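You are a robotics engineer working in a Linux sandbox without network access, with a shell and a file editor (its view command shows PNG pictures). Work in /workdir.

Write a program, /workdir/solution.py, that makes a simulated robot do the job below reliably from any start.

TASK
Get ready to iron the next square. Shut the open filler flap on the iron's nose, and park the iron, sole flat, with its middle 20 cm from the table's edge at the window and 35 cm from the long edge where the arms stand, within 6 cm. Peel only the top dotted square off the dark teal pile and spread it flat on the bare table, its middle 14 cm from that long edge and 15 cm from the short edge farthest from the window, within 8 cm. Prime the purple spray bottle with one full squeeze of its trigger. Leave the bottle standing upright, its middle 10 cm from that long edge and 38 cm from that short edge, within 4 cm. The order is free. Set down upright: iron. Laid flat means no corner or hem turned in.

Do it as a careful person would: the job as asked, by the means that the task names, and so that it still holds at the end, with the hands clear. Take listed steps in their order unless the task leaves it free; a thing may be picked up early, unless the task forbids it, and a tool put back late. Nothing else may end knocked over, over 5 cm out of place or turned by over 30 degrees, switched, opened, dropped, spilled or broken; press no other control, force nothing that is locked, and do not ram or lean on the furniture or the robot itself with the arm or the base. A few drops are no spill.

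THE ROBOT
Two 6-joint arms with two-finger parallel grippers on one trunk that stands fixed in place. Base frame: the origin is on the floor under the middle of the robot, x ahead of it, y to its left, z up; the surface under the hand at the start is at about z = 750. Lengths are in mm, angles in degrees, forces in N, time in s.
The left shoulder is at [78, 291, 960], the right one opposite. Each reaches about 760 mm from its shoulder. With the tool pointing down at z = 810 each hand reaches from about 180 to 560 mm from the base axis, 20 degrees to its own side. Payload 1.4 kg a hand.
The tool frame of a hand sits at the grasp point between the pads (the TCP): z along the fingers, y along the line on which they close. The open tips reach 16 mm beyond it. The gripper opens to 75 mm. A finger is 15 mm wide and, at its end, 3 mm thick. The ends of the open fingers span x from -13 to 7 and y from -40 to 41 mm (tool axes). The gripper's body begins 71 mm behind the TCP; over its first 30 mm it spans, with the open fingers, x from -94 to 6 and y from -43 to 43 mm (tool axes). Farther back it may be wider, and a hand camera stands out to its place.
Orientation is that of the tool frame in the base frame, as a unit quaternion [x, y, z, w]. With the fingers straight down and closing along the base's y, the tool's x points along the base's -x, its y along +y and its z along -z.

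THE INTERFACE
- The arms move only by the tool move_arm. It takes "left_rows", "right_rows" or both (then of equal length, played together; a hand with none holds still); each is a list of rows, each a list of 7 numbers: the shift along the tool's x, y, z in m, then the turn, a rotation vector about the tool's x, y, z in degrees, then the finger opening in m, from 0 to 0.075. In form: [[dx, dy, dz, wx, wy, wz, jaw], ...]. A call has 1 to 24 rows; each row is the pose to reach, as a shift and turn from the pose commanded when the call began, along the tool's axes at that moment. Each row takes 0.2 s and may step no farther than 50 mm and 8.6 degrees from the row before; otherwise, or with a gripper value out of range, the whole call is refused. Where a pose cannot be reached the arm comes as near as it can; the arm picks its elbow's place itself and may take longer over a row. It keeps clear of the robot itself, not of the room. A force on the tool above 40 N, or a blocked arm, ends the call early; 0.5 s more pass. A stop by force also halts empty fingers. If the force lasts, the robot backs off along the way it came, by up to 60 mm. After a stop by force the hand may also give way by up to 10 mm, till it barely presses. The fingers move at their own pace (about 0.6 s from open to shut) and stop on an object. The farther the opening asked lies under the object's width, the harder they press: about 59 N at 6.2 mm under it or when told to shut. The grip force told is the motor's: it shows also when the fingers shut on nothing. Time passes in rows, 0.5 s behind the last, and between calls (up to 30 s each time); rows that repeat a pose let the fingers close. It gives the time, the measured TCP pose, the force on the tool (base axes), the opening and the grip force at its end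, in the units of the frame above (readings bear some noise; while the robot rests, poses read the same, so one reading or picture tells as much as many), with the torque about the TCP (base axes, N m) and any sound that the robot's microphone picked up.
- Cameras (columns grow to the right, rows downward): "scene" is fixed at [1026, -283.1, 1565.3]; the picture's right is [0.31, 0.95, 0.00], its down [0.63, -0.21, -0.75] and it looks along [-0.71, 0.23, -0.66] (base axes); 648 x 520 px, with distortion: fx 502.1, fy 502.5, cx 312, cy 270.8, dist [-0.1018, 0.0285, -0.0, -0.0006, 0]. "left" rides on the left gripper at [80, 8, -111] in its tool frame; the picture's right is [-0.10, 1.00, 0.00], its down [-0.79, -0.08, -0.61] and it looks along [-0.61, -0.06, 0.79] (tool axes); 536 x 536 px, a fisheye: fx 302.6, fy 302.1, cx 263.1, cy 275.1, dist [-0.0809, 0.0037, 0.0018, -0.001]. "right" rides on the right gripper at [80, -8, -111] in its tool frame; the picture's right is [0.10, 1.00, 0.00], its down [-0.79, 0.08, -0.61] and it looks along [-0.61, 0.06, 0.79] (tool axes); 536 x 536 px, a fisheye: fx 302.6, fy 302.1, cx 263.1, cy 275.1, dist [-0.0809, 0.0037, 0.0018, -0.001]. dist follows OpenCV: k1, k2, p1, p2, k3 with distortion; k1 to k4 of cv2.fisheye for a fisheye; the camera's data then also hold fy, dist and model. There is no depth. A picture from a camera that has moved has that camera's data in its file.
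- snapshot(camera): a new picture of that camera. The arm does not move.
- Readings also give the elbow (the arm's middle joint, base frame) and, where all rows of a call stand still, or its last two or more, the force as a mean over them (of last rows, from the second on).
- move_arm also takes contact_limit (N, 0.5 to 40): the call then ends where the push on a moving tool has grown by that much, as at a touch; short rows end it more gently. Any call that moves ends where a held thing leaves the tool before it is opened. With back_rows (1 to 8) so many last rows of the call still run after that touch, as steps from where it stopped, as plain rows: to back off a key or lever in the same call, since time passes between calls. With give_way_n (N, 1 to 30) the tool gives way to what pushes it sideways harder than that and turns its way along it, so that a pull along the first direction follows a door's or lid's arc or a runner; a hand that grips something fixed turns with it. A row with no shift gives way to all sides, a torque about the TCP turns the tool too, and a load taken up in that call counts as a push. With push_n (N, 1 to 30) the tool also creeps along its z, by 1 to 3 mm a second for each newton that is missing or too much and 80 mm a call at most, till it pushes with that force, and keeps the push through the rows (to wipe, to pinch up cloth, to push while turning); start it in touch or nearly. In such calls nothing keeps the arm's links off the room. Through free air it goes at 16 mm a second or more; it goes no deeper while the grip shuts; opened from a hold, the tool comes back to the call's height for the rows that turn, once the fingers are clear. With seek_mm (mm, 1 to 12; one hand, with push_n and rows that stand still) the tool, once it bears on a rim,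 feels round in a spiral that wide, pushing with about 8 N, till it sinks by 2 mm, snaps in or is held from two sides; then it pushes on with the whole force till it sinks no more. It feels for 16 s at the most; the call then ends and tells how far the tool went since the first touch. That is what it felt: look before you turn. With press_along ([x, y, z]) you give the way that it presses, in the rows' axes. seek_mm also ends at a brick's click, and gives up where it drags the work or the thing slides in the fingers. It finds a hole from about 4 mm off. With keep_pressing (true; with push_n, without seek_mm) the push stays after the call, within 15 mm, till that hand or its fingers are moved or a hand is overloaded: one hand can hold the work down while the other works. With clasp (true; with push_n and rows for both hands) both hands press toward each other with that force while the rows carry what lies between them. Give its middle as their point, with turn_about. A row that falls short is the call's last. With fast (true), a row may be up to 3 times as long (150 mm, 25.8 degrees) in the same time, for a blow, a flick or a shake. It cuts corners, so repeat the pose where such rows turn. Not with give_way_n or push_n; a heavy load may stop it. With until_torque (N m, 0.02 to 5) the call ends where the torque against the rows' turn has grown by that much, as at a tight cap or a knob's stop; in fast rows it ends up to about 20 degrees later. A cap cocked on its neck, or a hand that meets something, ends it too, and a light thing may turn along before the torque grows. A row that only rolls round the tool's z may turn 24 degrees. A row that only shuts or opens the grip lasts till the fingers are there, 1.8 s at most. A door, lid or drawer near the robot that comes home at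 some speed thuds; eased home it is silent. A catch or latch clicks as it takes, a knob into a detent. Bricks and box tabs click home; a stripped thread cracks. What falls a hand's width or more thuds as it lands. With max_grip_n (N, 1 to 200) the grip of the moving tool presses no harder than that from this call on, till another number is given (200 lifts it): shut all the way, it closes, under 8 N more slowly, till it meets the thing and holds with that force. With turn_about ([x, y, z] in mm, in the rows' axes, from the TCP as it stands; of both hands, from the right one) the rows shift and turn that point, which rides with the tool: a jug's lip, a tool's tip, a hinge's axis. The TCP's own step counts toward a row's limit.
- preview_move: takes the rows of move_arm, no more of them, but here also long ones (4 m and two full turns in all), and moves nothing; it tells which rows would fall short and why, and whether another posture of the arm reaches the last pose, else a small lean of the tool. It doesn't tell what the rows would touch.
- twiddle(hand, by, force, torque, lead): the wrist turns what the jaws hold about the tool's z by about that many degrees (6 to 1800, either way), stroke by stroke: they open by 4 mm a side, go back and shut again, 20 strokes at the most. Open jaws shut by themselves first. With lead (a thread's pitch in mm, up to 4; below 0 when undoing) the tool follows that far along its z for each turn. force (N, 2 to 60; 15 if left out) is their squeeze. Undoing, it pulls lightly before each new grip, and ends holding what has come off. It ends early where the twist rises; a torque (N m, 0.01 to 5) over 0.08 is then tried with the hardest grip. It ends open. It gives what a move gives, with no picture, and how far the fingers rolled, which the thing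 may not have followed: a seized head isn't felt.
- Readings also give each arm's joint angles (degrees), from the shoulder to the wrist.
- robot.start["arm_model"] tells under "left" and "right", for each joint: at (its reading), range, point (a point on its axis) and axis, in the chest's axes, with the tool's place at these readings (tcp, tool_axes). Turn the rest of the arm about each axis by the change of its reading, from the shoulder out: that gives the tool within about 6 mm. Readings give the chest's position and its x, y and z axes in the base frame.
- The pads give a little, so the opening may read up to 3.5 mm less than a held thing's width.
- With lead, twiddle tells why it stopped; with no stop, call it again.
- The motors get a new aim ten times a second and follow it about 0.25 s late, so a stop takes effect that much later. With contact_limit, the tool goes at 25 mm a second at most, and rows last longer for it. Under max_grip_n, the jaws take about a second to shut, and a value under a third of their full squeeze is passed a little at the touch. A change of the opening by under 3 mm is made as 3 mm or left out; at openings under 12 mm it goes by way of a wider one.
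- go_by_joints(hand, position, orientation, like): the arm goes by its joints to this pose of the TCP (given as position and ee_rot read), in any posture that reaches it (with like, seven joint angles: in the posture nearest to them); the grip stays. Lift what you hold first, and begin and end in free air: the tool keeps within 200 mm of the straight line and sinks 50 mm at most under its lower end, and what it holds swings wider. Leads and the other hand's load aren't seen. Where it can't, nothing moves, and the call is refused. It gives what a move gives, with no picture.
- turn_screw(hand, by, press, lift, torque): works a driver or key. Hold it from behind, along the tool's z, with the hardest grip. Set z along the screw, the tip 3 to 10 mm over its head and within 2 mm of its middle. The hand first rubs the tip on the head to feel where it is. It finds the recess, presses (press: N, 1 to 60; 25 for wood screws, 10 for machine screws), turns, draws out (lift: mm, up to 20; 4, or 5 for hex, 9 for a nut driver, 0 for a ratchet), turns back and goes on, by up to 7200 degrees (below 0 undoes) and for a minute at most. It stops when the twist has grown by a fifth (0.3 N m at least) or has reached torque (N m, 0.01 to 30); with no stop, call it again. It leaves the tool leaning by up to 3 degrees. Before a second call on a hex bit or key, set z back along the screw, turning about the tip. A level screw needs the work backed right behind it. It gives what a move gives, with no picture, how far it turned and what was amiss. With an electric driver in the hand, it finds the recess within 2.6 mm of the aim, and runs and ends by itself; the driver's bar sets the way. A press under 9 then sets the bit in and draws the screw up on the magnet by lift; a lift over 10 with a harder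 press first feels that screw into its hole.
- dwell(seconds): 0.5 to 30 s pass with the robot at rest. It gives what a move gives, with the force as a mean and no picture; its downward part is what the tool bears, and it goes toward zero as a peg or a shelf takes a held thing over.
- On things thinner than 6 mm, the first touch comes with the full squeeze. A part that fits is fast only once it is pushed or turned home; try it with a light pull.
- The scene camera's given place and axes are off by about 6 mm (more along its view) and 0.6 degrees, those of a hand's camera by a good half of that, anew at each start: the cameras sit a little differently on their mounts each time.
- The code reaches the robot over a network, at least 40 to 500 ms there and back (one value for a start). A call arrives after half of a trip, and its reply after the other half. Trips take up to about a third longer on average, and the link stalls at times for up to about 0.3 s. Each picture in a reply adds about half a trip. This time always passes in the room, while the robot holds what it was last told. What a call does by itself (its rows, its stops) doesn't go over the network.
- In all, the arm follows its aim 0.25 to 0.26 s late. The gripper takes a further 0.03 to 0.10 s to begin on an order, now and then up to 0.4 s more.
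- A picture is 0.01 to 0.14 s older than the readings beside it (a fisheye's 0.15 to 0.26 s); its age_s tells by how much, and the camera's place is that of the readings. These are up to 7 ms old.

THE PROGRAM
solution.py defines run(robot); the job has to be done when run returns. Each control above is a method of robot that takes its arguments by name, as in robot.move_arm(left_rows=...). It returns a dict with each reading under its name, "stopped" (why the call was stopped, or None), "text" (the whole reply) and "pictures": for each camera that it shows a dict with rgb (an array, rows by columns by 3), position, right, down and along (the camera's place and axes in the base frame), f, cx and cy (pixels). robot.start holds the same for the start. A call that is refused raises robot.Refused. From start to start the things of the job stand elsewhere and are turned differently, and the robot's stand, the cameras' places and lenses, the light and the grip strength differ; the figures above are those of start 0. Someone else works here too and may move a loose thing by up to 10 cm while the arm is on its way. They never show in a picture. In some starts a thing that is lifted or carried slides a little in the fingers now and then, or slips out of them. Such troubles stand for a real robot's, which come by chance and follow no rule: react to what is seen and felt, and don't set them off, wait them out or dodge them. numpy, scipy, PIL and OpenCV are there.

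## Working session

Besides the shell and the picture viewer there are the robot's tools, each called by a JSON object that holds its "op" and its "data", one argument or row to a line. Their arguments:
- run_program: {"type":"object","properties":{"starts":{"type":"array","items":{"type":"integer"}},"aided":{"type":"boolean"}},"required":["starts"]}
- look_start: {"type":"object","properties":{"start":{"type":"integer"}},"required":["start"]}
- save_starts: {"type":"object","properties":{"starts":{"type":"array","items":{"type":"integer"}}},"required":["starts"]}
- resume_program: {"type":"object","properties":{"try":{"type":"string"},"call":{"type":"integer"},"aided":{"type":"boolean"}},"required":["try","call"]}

Start 0 reads:
time: 0.0
left_position: [292.1, 159.5, 1005.1]
left_ee_rot: [0.001, 1.0, -0.004, -0.001]
left_force: [-0.1, 0.5, -0.6]
left_moment: [0.0, 0.01, -0.01]
left_grip_width: 74.9
left_grasp_force: 0.0
left_joint angles: [26.8, 8.3, 0.0, 89.9, 81.7, 89.6, 26.7]
left_elbow: [111.9, 274.2, 1221.1]
right_position: [263.7, -464.6, 1003.9]
right_ee_rot: [0.002, 1.0, -0.005, 0.0]
right_force: [0.3, 0.5, 0.8]
right_moment: [-0.02, 0.03, 0.01]
right_grip_width: 74.9
right_grasp_force: 0.2
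right_joint angles: [-33.3, 5.4, 0.0, 93.5, 80.8, 90.5, -33.1]
right_elbow: [97.1, -324.9, 1223.2]
chest position: [-0.0, -0.0, 960.0]
chest axes: [[1.0, -0.0002, 0.0], [0.0002, 1.0, 0.0], [0.0, 0.0, 1.0]]
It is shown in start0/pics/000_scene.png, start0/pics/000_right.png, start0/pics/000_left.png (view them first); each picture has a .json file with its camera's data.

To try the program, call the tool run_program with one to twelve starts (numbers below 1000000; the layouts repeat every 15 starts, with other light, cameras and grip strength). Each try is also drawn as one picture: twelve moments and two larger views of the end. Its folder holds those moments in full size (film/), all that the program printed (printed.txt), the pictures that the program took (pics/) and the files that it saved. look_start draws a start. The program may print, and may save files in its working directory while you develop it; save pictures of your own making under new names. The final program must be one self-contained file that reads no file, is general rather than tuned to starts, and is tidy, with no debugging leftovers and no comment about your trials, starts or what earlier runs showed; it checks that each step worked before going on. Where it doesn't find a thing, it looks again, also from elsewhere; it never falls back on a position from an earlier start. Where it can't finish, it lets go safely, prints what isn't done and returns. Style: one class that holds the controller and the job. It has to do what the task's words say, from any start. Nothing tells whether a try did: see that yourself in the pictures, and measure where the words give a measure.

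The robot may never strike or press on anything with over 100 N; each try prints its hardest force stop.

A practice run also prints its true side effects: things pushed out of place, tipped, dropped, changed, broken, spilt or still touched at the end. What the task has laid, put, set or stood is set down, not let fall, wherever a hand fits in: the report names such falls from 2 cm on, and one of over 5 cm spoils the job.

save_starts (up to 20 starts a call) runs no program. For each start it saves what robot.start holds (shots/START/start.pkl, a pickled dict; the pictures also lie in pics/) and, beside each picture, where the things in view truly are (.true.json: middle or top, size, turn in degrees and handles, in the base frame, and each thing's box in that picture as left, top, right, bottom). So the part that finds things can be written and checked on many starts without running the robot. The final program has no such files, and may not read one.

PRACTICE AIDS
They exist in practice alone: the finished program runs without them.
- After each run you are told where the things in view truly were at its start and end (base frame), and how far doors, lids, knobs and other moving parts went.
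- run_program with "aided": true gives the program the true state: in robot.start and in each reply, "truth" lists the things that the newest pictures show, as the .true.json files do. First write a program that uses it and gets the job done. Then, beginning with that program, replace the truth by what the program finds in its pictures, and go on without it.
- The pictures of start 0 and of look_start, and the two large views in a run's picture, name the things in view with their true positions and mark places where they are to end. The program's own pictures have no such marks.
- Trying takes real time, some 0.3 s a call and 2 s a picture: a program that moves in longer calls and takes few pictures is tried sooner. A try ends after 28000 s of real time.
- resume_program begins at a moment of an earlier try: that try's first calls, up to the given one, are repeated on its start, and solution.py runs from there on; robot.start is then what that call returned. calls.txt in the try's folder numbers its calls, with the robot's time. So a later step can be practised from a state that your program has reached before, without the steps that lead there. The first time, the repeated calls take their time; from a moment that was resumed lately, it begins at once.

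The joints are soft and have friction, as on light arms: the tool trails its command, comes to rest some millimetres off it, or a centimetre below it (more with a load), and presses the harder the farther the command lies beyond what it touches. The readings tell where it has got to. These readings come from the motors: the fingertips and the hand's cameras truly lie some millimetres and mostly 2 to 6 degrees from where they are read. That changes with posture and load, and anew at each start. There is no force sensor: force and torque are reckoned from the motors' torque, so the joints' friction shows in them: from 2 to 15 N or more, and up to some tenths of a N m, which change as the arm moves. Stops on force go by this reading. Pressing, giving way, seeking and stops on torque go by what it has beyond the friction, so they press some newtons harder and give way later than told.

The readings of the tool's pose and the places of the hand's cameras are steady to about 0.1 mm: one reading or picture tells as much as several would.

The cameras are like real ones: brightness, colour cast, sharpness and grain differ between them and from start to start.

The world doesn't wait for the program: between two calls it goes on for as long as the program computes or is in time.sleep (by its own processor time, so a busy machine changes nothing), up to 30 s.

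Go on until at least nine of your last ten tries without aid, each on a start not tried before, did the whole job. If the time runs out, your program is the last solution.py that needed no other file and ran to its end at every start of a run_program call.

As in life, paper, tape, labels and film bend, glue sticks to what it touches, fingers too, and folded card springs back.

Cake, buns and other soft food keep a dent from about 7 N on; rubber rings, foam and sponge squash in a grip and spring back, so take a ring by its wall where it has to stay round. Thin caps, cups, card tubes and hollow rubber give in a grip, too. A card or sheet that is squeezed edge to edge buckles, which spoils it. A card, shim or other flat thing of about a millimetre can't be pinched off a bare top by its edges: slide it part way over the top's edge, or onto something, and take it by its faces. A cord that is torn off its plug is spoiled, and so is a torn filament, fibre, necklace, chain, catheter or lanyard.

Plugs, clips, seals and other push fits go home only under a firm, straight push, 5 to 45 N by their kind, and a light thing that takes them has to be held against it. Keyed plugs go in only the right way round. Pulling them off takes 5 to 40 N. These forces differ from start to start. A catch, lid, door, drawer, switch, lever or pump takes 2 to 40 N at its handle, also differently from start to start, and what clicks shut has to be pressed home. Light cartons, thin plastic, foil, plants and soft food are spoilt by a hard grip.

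```bash
cd /workdir; ls -laR . | head -50; cat start0/pics/*.json; nproc; free -g; python3 -c "import cv2, numpy, scipy; print(cv2.__version__, numpy.__version__, scipy.__version__)"; python3 --version; pip list 2>/dev/null
```

```text
.:
total 16
drwxr-xr-x  4 agent agent 4096 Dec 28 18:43 .
drwxr-xr-x 22 root  root  4096 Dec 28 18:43 ..
drwxr-xr-x  2 agent agent 4096 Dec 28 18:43 pics
drwxr-xr-x  3 agent agent 4096 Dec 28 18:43 start0

./pics:
total 8
drwxr-xr-x 2 agent agent 4096 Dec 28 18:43 .
drwxr-xr-x 4 agent agent 4096 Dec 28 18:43 ..

./start0:
total 12
drwxr-xr-x 3 agent agent 4096 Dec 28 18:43 .
drwxr-xr-x 4 agent agent 4096 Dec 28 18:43 ..
drwxr-xr-x 2 agent agent 4096 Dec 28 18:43 pics

./start0/pics:
total 1316
drwxr-xr-x 2 agent agent   4096 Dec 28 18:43 .
drwxr-xr-x 3 agent agent   4096 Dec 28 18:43 ..
-rw-r--r-- 1 agent agent    271 Jan  1  1970 000_left.json
-rw-r--r-- 1 agent agent 391222 Jan  1  1970 000_left.png
-rw-r--r-- 1 agent agent    273 Jan  1  1970 000_right.json
-rw-r--r-- 1 agent agent 465132 Jan  1  1970 000_right.png
-rw-r--r-- 1 agent agent    271 Jan  1  1970 000_scene.json
-rw-r--r-- 1 agent agent 465435 Jan  1  1970 000_scene.png
{"position": [211.4, 167.6, 1115.7], "right": [0.0994, 0.995, -0.0072], "down": [0.788, -0.0744, 0.6112], "along": [0.6076, -0.0664, -0.7914], "f": 302.6, "cx": 263.1, "cy": 275.1, "fy": 302.1, "dist": [-0.0809, 0.0037, 0.0018, -0.001], "model": "fisheye", "age_s": 0.21}{"position": [183.7, -471.5, 1115.0], "right": [-0.0927, 0.9957, -0.0111], "down": [0.7866, 0.0801, 0.6122], "along": [0.6104, 0.048, -0.7907], "f": 302.6, "cx": 263.1, "cy": 275.1, "fy": 302.1, "dist": [-0.0809, 0.0037, 0.0018, -0.001], "model": "fisheye", "age_s": 0.159}{"position": [1026.0, -283.1, 1565.3], "right": [0.31, 0.9507, 0.0], "down":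 [0.6311, -0.2058, -0.7479], "along": [-0.711, 0.2319, -0.6638], "f": 502.1, "cx": 312.0, "cy": 270.8, "fy": 502.5, "dist": [-0.1018, 0.0285, -0.0, -0.0006, 0], "model": "radial", "age_s": 0.116}2
               total        used        free      shared  buff/cache   available
Mem:               3           0           3           0           0           3
Swap:              0           0           0
4.12.0 2.3.5 1.16.1
Python 3.13.15
```

View /workdir/start0/pics/000_scene.png

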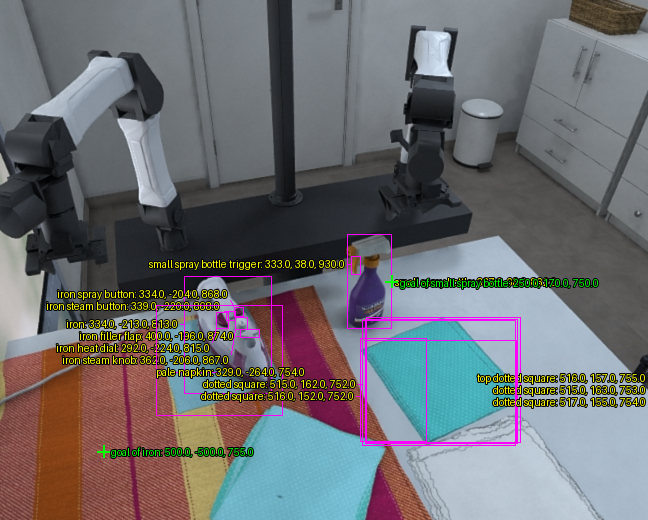

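View /workdir/start0/pics/000_right.png

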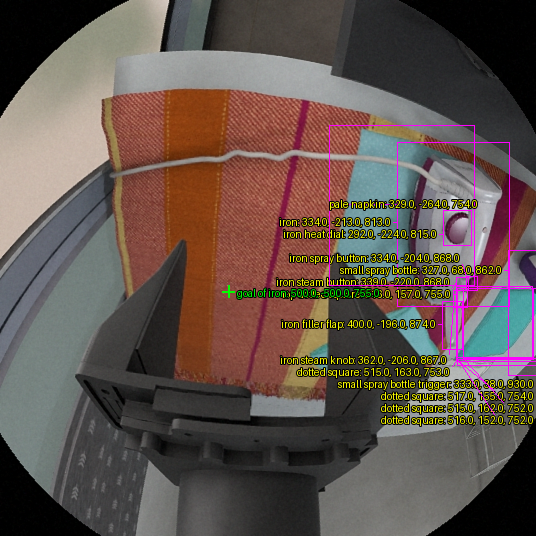

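View /workdir/start0/pics/000_left.png

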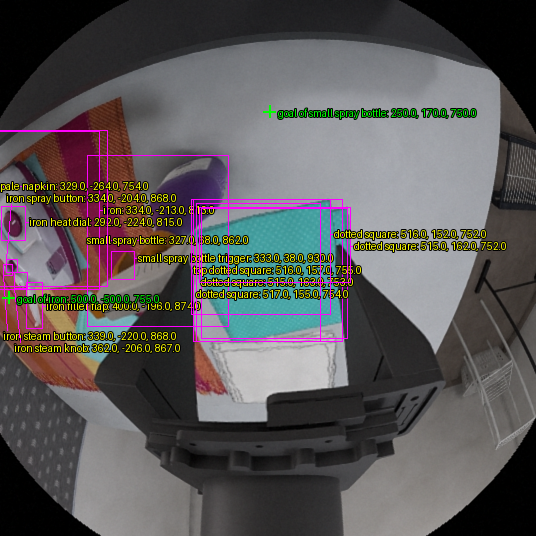

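{"op": "save_starts", "data": {
  "starts": [0,1,2,3,4,5,6,7,8,9,10,11,12,13,14,15,16,17,18,19]
}}

```text
shots/0: start.pkl, pics/000_scene.true.json, pics/000_right.true.json, pics/000_left.true.json
shots/1: start.pkl, pics/000_scene.true.json, pics/000_right.true.json, pics/000_left.true.json
shots/2: start.pkl, pics/000_scene.true.json, pics/000_right.true.json, pics/000_left.true.json
shots/3: start.pkl, pics/000_scene.true.json, pics/000_right.true.json, pics/000_left.true.json
shots/4: start.pkl, pics/000_scene.true.json, pics/000_right.true.json, pics/000_left.true.json
shots/5: start.pkl, pics/000_scene.true.json, pics/000_right.true.json, pics/000_left.true.json
start 6: the simulator could not run this start; take another
shots/7: start.pkl, pics/000_scene.true.json, pics/000_right.true.json, pics/000_left.true.json
shots/8: start.pkl, pics/000_scene.true.json, pics/000_right.true.json, pics/000_left.true.json
shots/9: start.pkl, pics/000_scene.true.json, pics/000_right.true.json, pics/000_left.true.json
shots/10: start.pkl, pics/000_scene.true.json, pics/000_right.true.json, pics/000_left.true.json
shots/11: start.pkl, pics/000_scene.true.json, pics/000_right.true.json, pics/000_left.true.json
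shots/12: start.pkl, pics/000_scene.true.json, pics/000_right.true.json, pics/000_left.true.json
shots/13: start.pkl, pics/000_scene.true.json, pics/000_right.true.json, pics/000_left.true.json
shots/14: start.pkl, pics/000_scene.true.json, pics/000_right.true.json, pics/000_left.true.json
shots/15: start.pkl, pics/000_scene.true.json, pics/000_right.true.json, pics/000_left.true.json
shots/16: start.pkl, pics/000_scene.true.json, pics/000_right.true.json, pics/000_left.true.json
shots/17: start.pkl, pics/000_scene.true.json, pics/000_right.true.json, pics/000_left.true.json
shots/18: start.pkl, pics/000_scene.true.json, pics/000_right.true.json, pics/000_left.true.json
shots/19: start.pkl, pics/000_scene.true.json, pics/000_right.true.json, pics/000_left.true.json
```

```bash
cd /workdir; ls shots shots/0 shots/0/pics; cat shots/0/pics/000_scene.true.json; echo; python3 -c "
import pickle
d=pickle.load(open('shots/0/start.pkl','rb'))
for k,v in d.items():
    if k=='pictures':
        for c,p in v.items(): print(c,{a:(b if a!='rgb' else b.shape) for a,b in p.items()})
    else: print(k,':',v)
"
```

```text
shots:
0
1
10
11
12
13
14
15
16
17
18
19
2
3
4
5
7
8
9

shots/0:
pics
start.pkl

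shots/0/pics:
000_left.json
000_left.png
000_left.true.json
000_right.json
000_right.png
000_right.true.json
000_scene.json
000_scene.png
000_scene.true.json
{"time_s": 0.0, "things": [{"name": "iron filler flap", "centre": [400.0, -196.0, 874.0], "handles": [[425.0, -190.0, 897.0]], "moves": "turns", "axis": [0.25, -0.97, 0.0], "pivot": [379.0, -201.0, 858.0], "now": 78.2, "shut_open": [0.0, 100.0], "box": [240, 329, 259, 337]}, {"name": "iron", "centre": [334.0, -213.0, 813.0], "size": [258.0, 112.0, 116.0], "yaw": -166.0, "tilt": 0, "foot_top_z": [754.0, 871.0], "handles": [[289.0, -224.0, 856.0]], "box": [184, 276, 271, 393]}, {"name": "white table", "top": [687.0, -75.0, 750.0], "size": [1230.0, 1055.0], "yaw": -90.0}, {"name": "top dotted square", "centre": [516.0, 157.0, 755.0], "corners": [[650.0, 68.0, 755.0], [629.0, 275.0, 753.0], [378.0, 244.0, 754.0], [410.0, 43.0, 755.0]], "top_z": 759.0, "own_corners": [[378.0, 244.0, 754.0], [410.0, 43.0, 755.0], [650.0, 68.0, 755.0], [629.0, 275.0, 753.0]], "lies_open": 1.0, "box": [366, 317, 520, 442]}, {"name": "table front corner", "top": [290.0, 400.0, 750.0], "size": [270.0, 250.0], "yaw": -90.0}, {"name": "small spray bottle trigger", "centre": [333.0, 38.0, 930.0], "handles": [[335.0, 31.0, 925.0]], "moves": "turns", "axis": [0.98, 0.21, 0.0], "pivot": [333.0, 42.0, 953.0], "now": -0.0, "shut_open": [0.0, 20.0], "box": [351, 256, 360, 274]}, {"name": "small spray bottle", "centre": [327.0, 68.0, 862.0], "size": [99.0, 52.0, 225.0], "yaw": 102.0, "tilt": 0, "foot_top_z": [750.0, 975.0], "box": [347, 234, 391, 328]}, {"name": "iron steam button", "centre": [339.0, -220.0, 868.0], "moves": "slides", "axis": [0.0, 0.0, -1.0], "now": -0.0, "shut_open": [0.0, 5.0], "box": [226, 311, 235, 320]}, {"name": "iron spray button",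 "centre": [334.0, -204.0, 868.0], "moves": "slides", "axis": [0.0, 0.0, -1.0], "now": -0.0, "shut_open": [0.0, 5.0], "box": [234, 307, 243, 316]}, {"name": "iron heat dial", "centre": [292.0, -224.0, 815.0], "handles": [[292.0, -224.0, 815.0]], "moves": "turns", "axis": [0.0, 0.0, 1.0], "pivot": [292.0, -224.0, 814.0], "now": 0.0, "shut_open": [0.0, 270.0], "box": [216, 312, 228, 328]}, {"name": "iron steam knob", "centre": [362.0, -206.0, 867.0], "handles": [[362.0, -206.0, 869.0]], "moves": "turns", "axis": [0.0, 0.0, 1.0], "pivot": [362.0, -206.0, 865.0], "now": 0.0, "shut_open": [0.0, 90.0], "box": [235, 317, 247, 329]}, {"name": "pale napkin", "centre": [329.0, -264.0, 754.0], "corners": [[451.0, -357.0, 754.0], [436.0, -149.0, 754.0], [208.0, -172.0, 754.0], [220.0, -377.0, 755.0]], "top_z": 757.0, "own_corners": [[208.0, -172.0, 754.0], [220.0, -377.0, 755.0], [451.0, -357.0, 754.0], [436.0, -149.0, 754.0]], "lies_open": 1.0, "box": [156, 305, 282, 415]}, {"name": "dotted square", "centre": [515.0, 163.0, 753.0], "corners": [[650.0, 62.0, 753.0], [603.0, 286.0, 752.0], [394.0, 265.0, 752.0], [413.0, 37.0, 754.0]], "top_z": 756.0, "own_corners": [[394.0, 265.0, 752.0], [413.0, 37.0, 754.0], [650.0, 62.0, 753.0], [603.0, 286.0, 752.0]], "lies_open": 1.0, "box": [365, 319, 517, 443]}, {"name": "dotted square", "centre": [517.0, 155.0, 754.0], "corners": [[651.0, 63.0, 754.0], [628.0, 274.0, 752.0], [380.0, 243.0, 753.0], [410.0, 39.0, 754.0]], "top_z": 758.0, "own_corners": [[380.0, 243.0, 753.0], [410.0, 39.0, 754.0], [651.0, 63.0, 754.0], [628.0, 274.0, 752.0]], "lies_open": 1.0, "box": [365, 340, 516, 443]}, {"name": "dotted square", "centre": [515.0, 162.0, 752.0], "corners": [[653.0, 62.0, 752.0], [598.0, 289.0, 751.0], [394.0, 266.0, 751.0], [417.0, 31.0, 752.0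]], "top_z": 753.0, "own_corners": [[394.0, 266.0, 751.0], [417.0, 31.0, 752.0], [653.0, 62.0, 752.0], [598.0, 289.0, 751.0]], "lies_open": 1.0, "box": [362, 320, 515, 445]}, {"name": "dotted square", "centre": [516.0, 152.0, 752.0], "corners": [[648.0, 60.0, 751.0], [627.0, 274.0, 751.0], [380.0, 243.0, 751.0], [408.0, 29.0, 752.0]], "top_z": 753.0, "own_corners": [[380.0, 243.0, 751.0], [408.0, 29.0, 752.0], [648.0, 60.0, 751.0], [627.0, 274.0, 751.0]], "lies_open": 1.0, "box": [360, 338, 426, 441]}]}
stopped : None
text : time: 0.0
left_position: [292.1, 159.5, 1005.1]
left_ee_rot: [0.001, 1.0, -0.004, -0.001]
left_force: [-0.1, 0.5, -0.6]
left_moment: [0.0, 0.01, -0.01]
left_grip_width: 74.9
left_grasp_force: 0.0
left_joint angles: [26.8, 8.3, 0.0, 89.9, 81.7, 89.6, 26.7]
left_elbow: [111.9, 274.2, 1221.1]
right_position: [263.7, -464.6, 1003.9]
right_ee_rot: [0.002, 1.0, -0.005, 0.0]
right_force: [0.3, 0.5, 0.8]
right_moment: [-0.02, 0.03, 0.01]
right_grip_width: 74.9
right_grasp_force: 0.2
right_joint angles: [-33.3, 5.4, 0.0, 93.5, 80.8, 90.5, -33.1]
right_elbow: [97.1, -324.9, 1223.2]
chest position: [-0.0, -0.0, 960.0]
chest axes: [[1.0, -0.0002, 0.0], [0.0002, 1.0, 0.0], [0.0, 0.0, 1.0]]
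time : 0.0
left_position : [292.1, 159.5, 1005.1]
left_ee_rot : [0.001, 1.0, -0.004, -0.001]
left_force : [-0.1, 0.5, -0.6]
left_moment : [0.0, 0.01, -0.01]
left_grip_width : 74.9
left_grasp_force : 0.0
left_joint angles : [26.8, 8.3, 0.0, 89.9, 81.7, 89.6, 26.7]
left_elbow : [111.9, 274.2, 1221.1]
right_position : [263.7, -464.6, 1003.9]
right_ee_rot : [0.002, 1.0, -0.005, 0.0]
right_force : [0.3, 0.5, 0.8]
right_moment : [-0.02, 0.03, 0.01]
right_grip_width : 74.9
right_grasp_force : 0.2
right_joint angles : [-33.3, 5.4, 0.0, 93.5, 80.8, 90.5, -33.1]
right_elbow : [97.1, -324.9, 1223.2]
chest position : [-0.0, -0.0, 960.0]
chest axes : [[1.0, -0.0002, 0.0], [0.0002, 1.0, 0.0], [0.0, 0.0, 1.0]]
scene {'position': array([1026. , -283.1, 1565.3]), 'right': array([0.31  , 0.9507, 0.    ]), 'down': array([ 0.6311, -0.2058, -0.7479]), 'along': array([-0.711 ,  0.2319, -0.6638]), 'f': 502.1, 'cx': 312.0, 'cy': 270.8, 'fy': 502.5, 'dist': array([-0.1018,  0.0285, -0.    , -0.0006,  0.    ]), 'model': 'radial', 'age_s': 0.116, 'rgb': (520, 648, 3)}
right {'position': array([ 183.7, -471.5, 1115. ]), 'right': array([-0.0927,  0.9957, -0.0111]), 'down': array([0.7866, 0.0801, 0.6122]), 'along': array([ 0.6104,  0.048 , -0.7907]), 'f': 302.6, 'cx': 263.1, 'cy': 275.1, 'fy': 302.1, 'dist': array([-0.0809,  0.0037,  0.0018, -0.001 ]), 'model': 'fisheye', 'age_s': 0.159, 'rgb': (536, 536, 3)}
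left {'position': array([ 211.4,  167.6, 1115.7]), 'right': array([ 0.0994,  0.995 , -0.0072]), 'down': array([ 0.788 , -0.0744,  0.6112]), 'along': array([ 0.6076, -0.0664, -0.7914]), 'f': 302.6, 'cx': 263.1, 'cy': 275.1, 'fy': 302.1, 'dist': array([-0.0809,  0.0037,  0.0018, -0.001 ]), 'model': 'fisheye', 'age_s': 0.21, 'rgb': (536, 536, 3)}
arm_model : {'left': {'at': [26.77, 8.35, 0.0, 89.91, 81.68, 89.59, 26.68], 'range': [[-148.0, 173.0], [-88.0, 118.0], [0.0, 0.0], [2.0, 175.0], [-88.0, 88.0], [2.0, 178.0], [-118.0, 118.0]], 'point': [[60.0, 300.0, -40.9], [77.8, 291.0, 0.0], [77.8, 291.0, 0.0], [112.1, 273.7, 261.2], [336.2, 160.6, 285.4], [371.6, 142.8, 211.4], [336.2, 160.4, 176.1]], 'axis': [[0.0, 0.0, -1.0], [0.4504, 0.8928, 0.0], [0.0, 0.0, 0.0], [0.4504, 0.8928, 0.0], [0.4504, 0.8928, 0.0], [0.8928, -0.4504, 0.0011], [0.0023, 0.0069, 1.0]], 'slides': [False, False, False, False, False, False, False], 'tcp': [291.9, 159.5, 45.2], 'tool_axes': [[-1.0, 0.0016, 0.0023], [0.0016, 1.0, -0.0069], [-0.0023, -0.0069, -1.0]]}, 'right': {'at': [-33.34, 5.39, 0.0, 93.47, 80.76, 90.51, -33.07], 'range': [[-148.0, 173.0], [-88.0, 118.0], [0.0, 0.0], [2.0, 175.0], [-88.0, 88.0], [2.0, 178.0], [-118.0, 118.0]], 'point': [[60.0, -300.0, -40.9], [76.7, -311.0, 0.0], [76.7, -311.0, 0.0], [97.5, -324.6, 262.8], [307.4, -462.7, 284.3], [340.8, -484.7, 210.6], [307.8, -463.4, 175.1]], 'axis': [[0.0, 0.0, 1.0], [0.5496, 0.8354, 0.0], [0.0, 0.0, 0.0], [0.5496, 0.8354, 0.0], [0.5496, 0.8354, 0.0], [-0.8354, 0.5496, -0.0066], [0.0006, -0.011, -0.9999]], 'slides': [False, False, False, False, False, False, False], 'tcp': [263.9, -464.7, 44.0], 'tool_axes': [[-1.0, 0.0048, -0.0007], [0.0048, 0.9999, -0.011], [0.0006, -0.011, -0.9999]]}}
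```

```bash
cd /workdir; mkdir -p dev out; cat > dev/summ.py <<'E'
import json,sys,glob,pickle,numpy as np
for s in sorted(int(x.split('/')[1]) for x in glob.glob('shots/*')):
    th={}
    for c in ['left','right','scene']:
        for t in json.load(open(f'shots/{s}/pics/000_{c}.true.json'))['things']:
            th[t['name']]=t
    d=pickle.load(open(f'shots/{s}/start.pkl','rb'))
    g=lambda n,k: th.get(n,{}).get(k)
    I=lambda v: [int(x) for x in v] if v is not None else None
    print(s,'table',I(g('white table','top')),I(g('white table','size')),g('white table','yaw'),'corner',I(g('table front corner','top')),'| iron',I(g('iron','centre')),I(g('iron','size')),g('iron','yaw'),'flap',g('iron filler flap','now'),'| bottle',I(g('small spray bottle','centre')),I(g('small spray bottle','size')),g('small spray bottle','yaw'),'| sq',I(g('top dotted square','centre')), '| cam',I(d['pictures']['scene']['position']), set(th)-{'iron filler flap','iron','white table','top dotted square','table front corner','small spray bottle trigger','small spray bottle','iron steam button','iron spray button','iron heat dial','iron steam knob','pale napkin','dotted square'})
E
python3 dev/summ.py
cat > dev/mont.py <<'E'
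import sys,cv2,numpy as np
def mont(ims,cols,out,scale=1):
    ims=[cv2.resize(i,None,fx=scale,fy=scale,interpolation=cv2.INTER_AREA if scale<1 else cv2.INTER_CUBIC) if scale!=1 else i for i in ims]
    h=max(i.shape[0] for i in ims);w=max(i.shape[1] for i in ims)
    rows=(len(ims)+cols-1)//cols
    M=np.zeros((rows*h,cols*w,3),np.uint8)
    for k,i in enumerate(ims):
        if i.ndim==2:i=np.dstack([i]*3)
        M[k//cols*h:k//cols*h+i.shape[0],k%cols*w:k%cols*w+i.shape[1]]=i
    cv2.imwrite(out,M)
if __name__=='__main__':
    out=sys.argv[1];cols=int(sys.argv[2]);sc=float(sys.argv[3])
    mont([cv2.imread(f) for f in sys.argv[4:]],cols,out,sc)
E
python3 dev/mont.py out/m1.png 3 1 shots/{0,1,2,3,4,5}/pics/000_scene.png
```

```text
0 table [687, -75, 750] [1230, 1055] -90.0 corner [290, 400, 750] | iron [334, -213, 813] [258, 112, 116] -166.0 flap 78.2 | bottle [327, 68, 862] [99, 52, 225] 102.0 | sq [516, 157, 755] | cam [1026, -283, 1565] set()
1 table [788, 25, 750] [1230, 1055] -90.0 corner [390, 500, 750] | iron [374, -200, 813] [258, 112, 116] -156.0 flap 78.3 | bottle [407, 211, 862] [99, 52, 225] 9.0 | sq [616, 257, 755] | cam [949, 756, 1479] set()
2 table [738, -25, 750] [1230, 1055] -90.0 corner [340, 450, 750] | iron [324, -322, 812] [258, 112, 116] -124.0 flap 78.3 | bottle [246, 140, 862] [99, 52, 225] -44.0 | sq [566, 208, 755] | cam [1079, 247, 1607] set()
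3 table [787, -25, 750] [1230, 1055] -90.0 corner [390, 450, 750] | iron [466, -286, 812] [258, 112, 116] -128.0 flap 78.3 | bottle [307, 136, 862] [99, 52, 225] -43.0 | sq [616, 207, 755] | cam [1040, 333, 1678] set()
4 table [737, -75, 750] [1230, 1055] -90.0 corner [340, 400, 750] | iron [384, -198, 813] [258, 112, 116] -99.0 flap 78.4 | bottle [336, 70, 862] [99, 52, 225] 22.0 | sq [566, 157, 755] | cam [899, -441, 1650] set()
5 table [737, -25, 750] [1230, 1055] -90.0 corner [340, 450, 750] | iron [352, -228, 813] [258, 112, 116] -125.0 flap 78.5 | bottle [286, 108, 862] [99, 52, 225] -13.0 | sq [566, 207, 755] | cam [679, 797, 1592] set()
7 table [687, -25, 750] [1230, 1055] -90.0 corner [290, 450, 750] | iron [350, -161, 813] [258, 112, 116] -155.0 flap 78.5 | bottle [301, 121, 862] [99, 52, 225] -7.0 | sq [516, 207, 755] | cam [133, -536, 1767] set()
8 table [737, -25, 750] [1230, 1055] -90.0 corner [340, 450, 750] | iron [313, -185, 812] [258, 112, 116] -156.0 flap 79.0 | bottle [289, 122, 862] [99, 52, 225] -32.0 | sq [566, 207, 755] | cam [996, 559, 1552] set()
9 table [738, 25, 750] [1230, 1055] -90.0 corner [340, 500, 750] | iron [438, -213, 813] [258, 112, 116] -114.0 flap 78.2 | bottle [243, 200, 862] [99, 52, 225] 36.0 | sq [566, 258, 755] | cam [1468, -136, 1657] set()
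10 table [737, -25, 750] [1230, 1055] -90.0 corner [340, 450, 750] | iron [330, -228, 813] [258, 112, 116] -162.0 flap 78.6 | bottle [256, 142, 862] [99, 52, 225] -132.0 | sq [566, 207, 755] | cam [1106, 261, 1579] set()
11 table [737, -25, 750] [1230, 1055] -90.0 corner [340, 450, 750] | iron [379, -200, 813] [258, 112, 116] -131.0 flap 78.4 | bottle [238, 152, 862] [99, 52, 225] 137.0 | sq [566, 207, 755] | cam [983, 401, 1661] {'striped blanket'}
12 table [738, 25, 750] [1230, 1055] -90.0 corner [340, 500, 750] | iron [379, -234, 812] [258, 112, 116] -147.0 flap 78.7 | bottle [369, 219, 862] [99, 52, 225] 8.0 | sq [566, 257, 755] | cam [-224, 756, 2031] set()
13 table [737, -25, 750] [1230, 1055] -90.0 corner [340, 450, 750] | iron [426, -244, 813] [258, 112, 116] -127.0 flap 78.2 | bottle [372, 121, 862] [99, 52, 225] -52.0 | sq [566, 207, 755] | cam [1030, 400, 1614] set()
14 table [737, -25, 750] [1230, 1055] -90.0 corner [340, 450, 750] | iron [437, -219, 813] [258, 112, 116] -107.0 flap 78.4 | bottle [257, 118, 862] [99, 52, 225] -4.0 | sq [566, 207, 755] | cam [341, 965, 1479] set()
15 table [687, -75, 750] [1230, 1055] -90.0 corner [290, 400, 750] | iron [333, -212, 813] [258, 112, 116] -165.0 flap 78.2 | bottle [327, 68, 862] [99, 52, 225] 102.0 | sq [516, 157, 755] | cam [762, 756, 1482] set()
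16 table [788, 25, 750] [1230, 1055] -90.0 corner [390, 500, 750] | iron [370, -188, 813] [258, 112, 116] -149.0 flap 78.7 | bottle [407, 211, 862] [99, 52, 225] 9.0 | sq [616, 257, 755] | cam [1243, 935, 1601] set()
17 table [737, -25, 750] [1230, 1055] -90.0 corner [340, 450, 750] | iron [325, -322, 812] [258, 112, 116] -124.0 flap 78.3 | bottle [246, 140, 862] [99, 52, 225] -44.0 | sq [566, 207, 755] | cam [1180, -53, 1479] set()
18 table [787, -25, 750] [1230, 1055] -90.0 corner [390, 450, 750] | iron [465, -289, 812] [258, 112, 116] -128.0 flap 78.2 | bottle [307, 136, 862] [99, 52, 225] -43.0 | sq [616, 207, 755] | cam [1092, 240, 1654] set()
19 table [737, -75, 750] [1230, 1055] -90.0 corner [340, 400, 750] | iron [391, -203, 813] [258, 112, 116] -96.0 flap 78.6 | bottle [336, 70, 862] [99, 52, 225] 22.0 | sq [566, 157, 755] | cam [1314, -534, 1712] set()
```

View /workdir/out/m1.png

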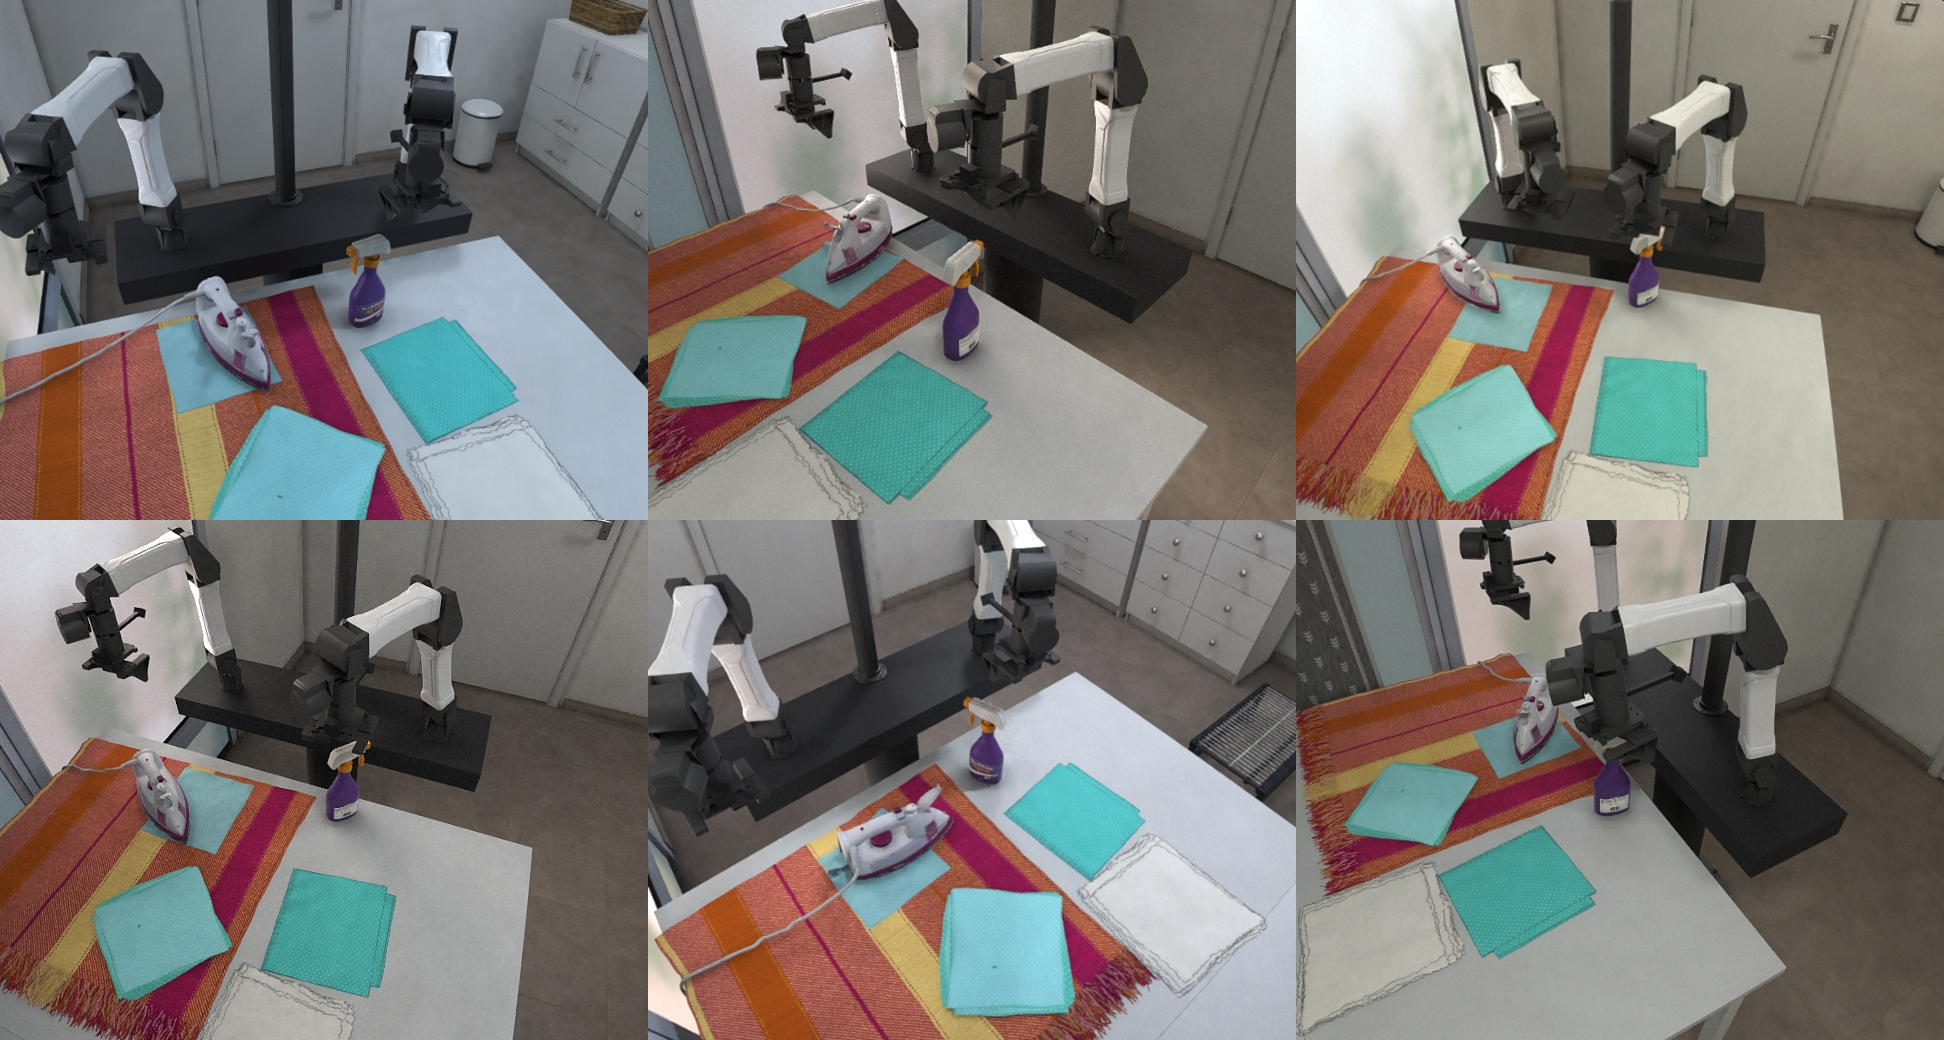

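```bash
cd /workdir; python3 dev/mont.py out/m1.png 4 0.75 shots/{7,8,9,10,11,12,13,14,15,16,17,19}/pics/000_scene.png
```

```text
(no output)
```

View /workdir/out/m1.png

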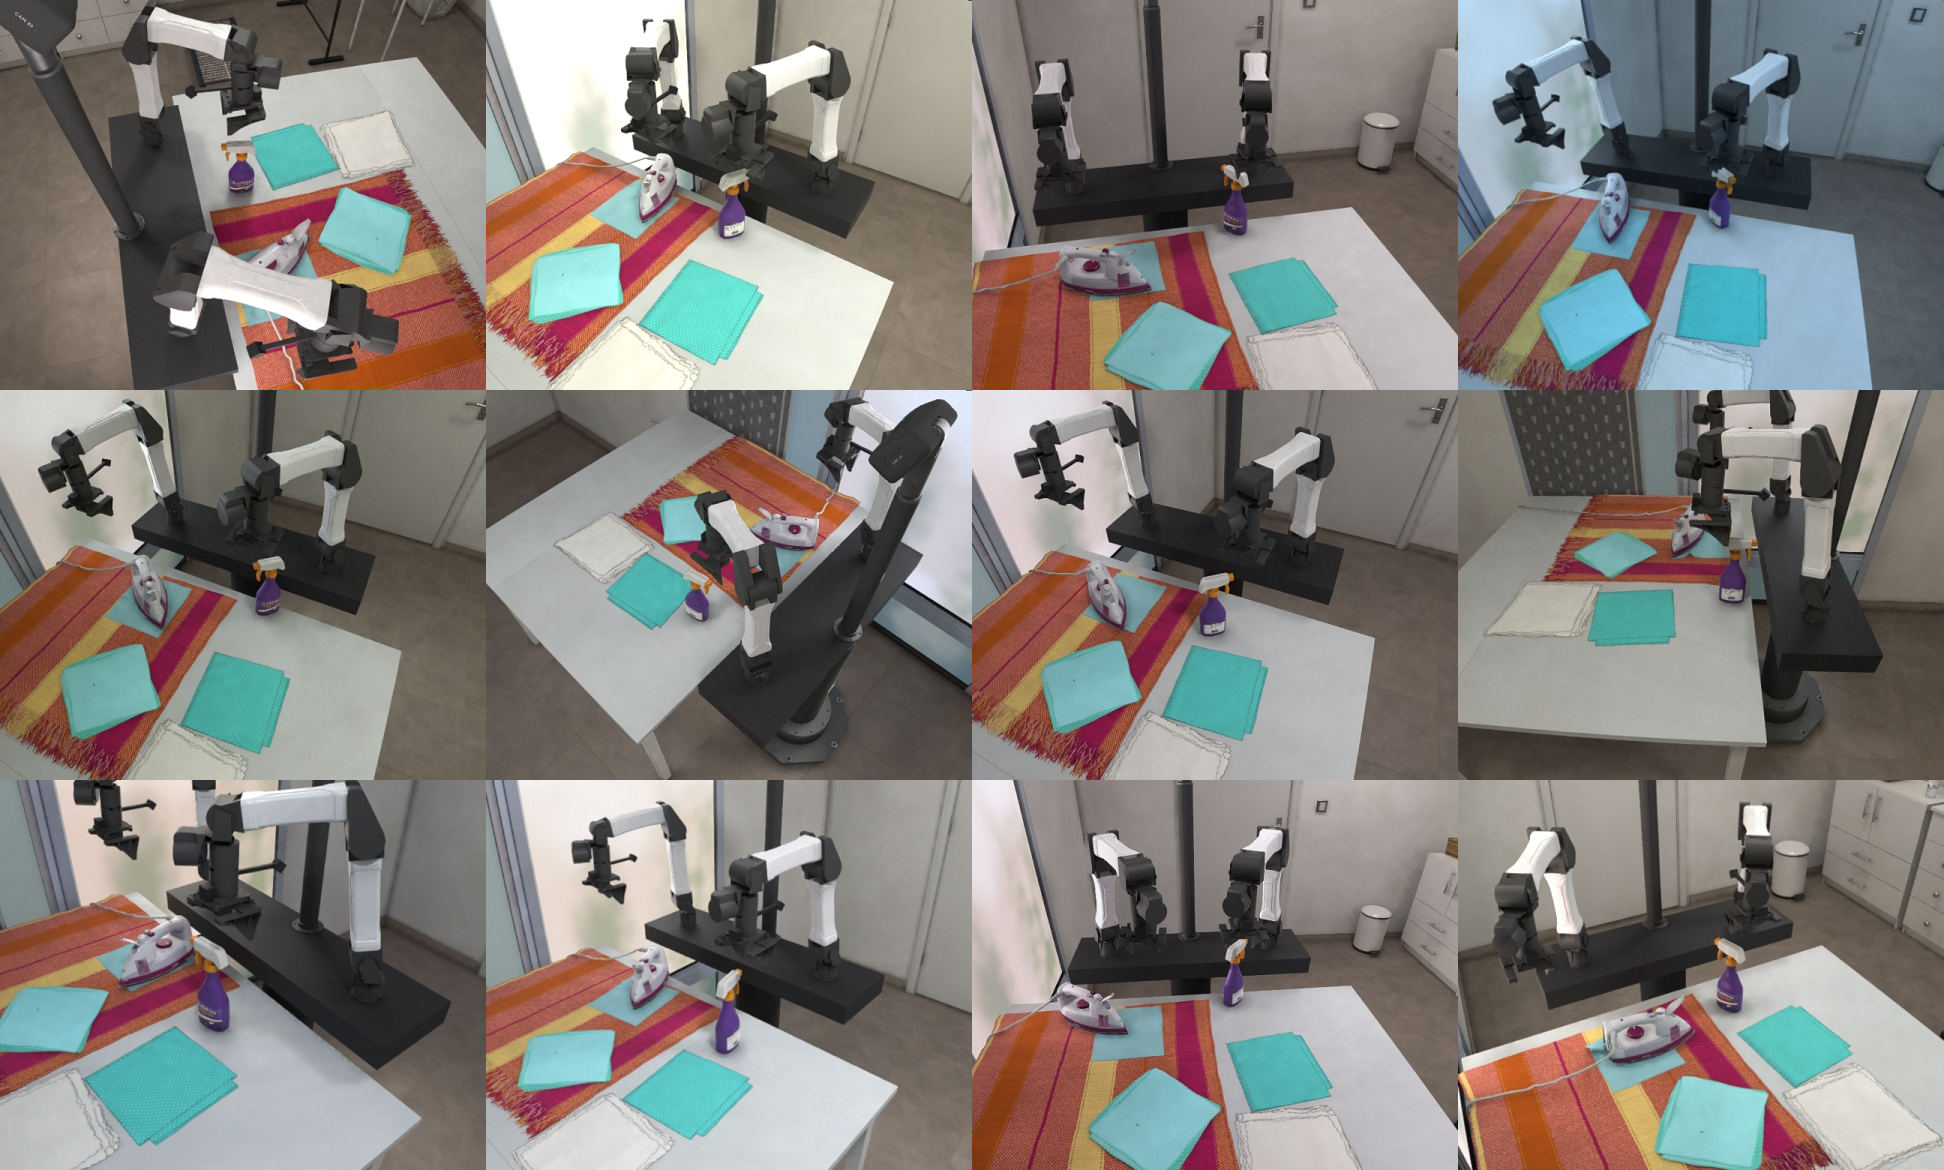

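```bash
cd /workdir; cat > dev/explib.py <<'E'
import numpy as np, cv2, pickle, time
from scipy.spatial.transform import Rotation as Rot
np.set_printoptions(precision=1, suppress=True, linewidth=200)
def unit(v):
    v=np.asarray(v,float); return v/np.linalg.norm(v)
def frame(z, xhint):
    z=unit(z); x=np.asarray(xhint,float); x=unit(x-z*(x@z)); return np.c_[x,np.cross(z,x),z]
def hd(a): return np.array([np.cos(np.radians(a)),np.sin(np.radians(a)),0.])
def tool(yaw,pitch=0,roll=0):
    """yaw: heading that the hand faces; pitch 0 = down, 90 = level."""
    R=Rot.from_euler('z',yaw,degrees=True).as_matrix()@Rot.from_euler('y',-pitch,degrees=True).as_matrix()@np.diag([-1.,1,-1])
    return R@Rot.from_euler('z',roll,degrees=True).as_matrix()
class X:
    def __init__(s,robot):
        s.r=robot; s.last=robot.start; s.log=[]
        s.cmd={h:s.pose(h) for h in('left','right')}
        s.jaw={h:min(75,s.last[h+'_grip_width']+0.2) for h in('left','right')}
        s.truth={}
        s.keep(robot.start,'start')
    def keep(s,res,tag):
        for t in (res.get('truth') or []) if not isinstance(res.get('truth'),dict) else res['truth'].get('things',[]):
            s.truth[t['name']]=t
        s.log.append((tag,dict(res),{h:(p.copy(),R.copy()) for h,(p,R) in s.cmd.items()}))
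    def save(s): pickle.dump(s.log,open('log.pkl','wb'))
    def pose(s,h): return np.array(s.last[h+'_position'],float),Rot.from_quat(s.last[h+'_ee_rot']).as_matrix()
    def show(s,h,tag=''):
        p,R=s.pose(h); c,C=s.cmd[h]; L=s.last
        print(tag,'t',L['time'],h,'p',p,'err',p-c,'rerr',np.degrees(Rot.from_matrix(R@C.T).as_rotvec()),'F',L[h+'_force'],'w',L[h+'_grip_width'],L[h+'_grasp_force'],'q',L[h+'_joint angles'],L['stopped'])
    def go(s,h,p=None,R=None,jaw=None,step=40,astep=8,hold=0,tag='',**kw):
        p0,R0=s.cmd[h]
        p=p0 if p is None else np.asarray(p,float); R=R0 if R is None else R
        if jaw is not None: s.jaw[h]=jaw
        rv=Rot.from_matrix(R0.T@R).as_rotvec()
        n=max(1,int(np.ceil(max(np.linalg.norm(p-p0)/step,np.degrees(np.linalg.norm(rv))/astep))))
        poses=[(p0+(p-p0)*k/n,R0@Rot.from_rotvec(rv*k/n).as_matrix()) for k in range(1,n+1)]
        poses+=[poses[-1]]*hold
        return s.path(h,poses,tag=tag,**kw)
    def path(s,h,poses,tag='',jaws=None,**kw):
        for i in range(0,len(poses),24):
            p0,R0=s.cmd[h]
            rows=[[*(R0.T@(p-p0)/1000),*np.degrees(Rot.from_matrix(R0.T@R).as_rotvec()),(s.jaw[h] if jaws is None else jaws[i+k])/1000] for k,(p,R) in enumerate(poses[i:i+24])]
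            s.last=s.r.move_arm(**{h+'_rows':[[float(x) for x in r] for r in rows]},**kw)
            s.cmd[h]=poses[i:i+24][-1]
            s.keep(s.last,'move '+tag)
            s.show(h,tag)
            if s.last['stopped']:
                print(s.last['text']); s.cmd[h]=s.pose(h); break
        if jaws is not None: s.jaw[h]=jaws[-1]
        return s.last
    def snap(s,cam,tag=''):
        res=s.r.snapshot(camera=cam); s.keep(res,'snap '+tag); return res['pictures'][cam]
E
cat > dev/mk.sh <<'E'
#!/bin/bash
cat "$@" > /workdir/solution.py
E
chmod +x dev/mk.sh
cat > dev/e1.py <<'E'
def run(robot):
    x=X(robot); T=x.truth
    print(type(robot.start['truth']), dir(robot))
    iron=np.array(T['iron']['centre']); b=np.array(T['small spray bottle']['centre'])
    r=x.go('right',[iron[0]-20,iron[1],1000],tool(10),hold=2); print(r['text']); print(r.keys(), r['pictures'].keys())
    x.snap('right')
    x.go('right',[iron[0]-20,iron[1],930],tool(10),hold=2); x.snap('right')
    x.go('right',[iron[0]+40,iron[1]+15,950],tool(10,-25),hold=2); x.snap('right')
    x.go('right',[iron[0]+20,iron[1]-70,950],tool(90,0),hold=2); x.snap('right')
    x.go('right',[iron[0]+20,iron[1]-110,860],tool(90,20),hold=2); x.snap('right')
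    x.go('right',[iron[0]+20,iron[1]-110,1000],tool(90,0),hold=2)
    x.go('left',[b[0]+20,b[1]+140,1000],tool(-45,0),hold=2); x.snap('left')
    x.go('left',[b[0]+20,b[1]+100,960],tool(-90,20),hold=2); x.snap('left')
    x.snap('scene')
    x.go('left',[b[0]+20,b[1]+140,1050],tool(-45,0),hold=2)
    x.go('left',[b[0]-40,b[1],1050],tool(0,0),hold=2); x.snap('left')
    x.go('left',[b[0]+20,b[1]+160,1050],tool(0,0),hold=2)
    x.go('left',[500,240,850],tool(0,0),hold=2); x.snap('left')
    x.go('left',[500,240,790],tool(0,0),hold=2); x.snap('left')
    x.snap('scene')
    x.save()
E
dev/mk.sh dev/explib.py dev/e1.py
```

```text
(no output)
```

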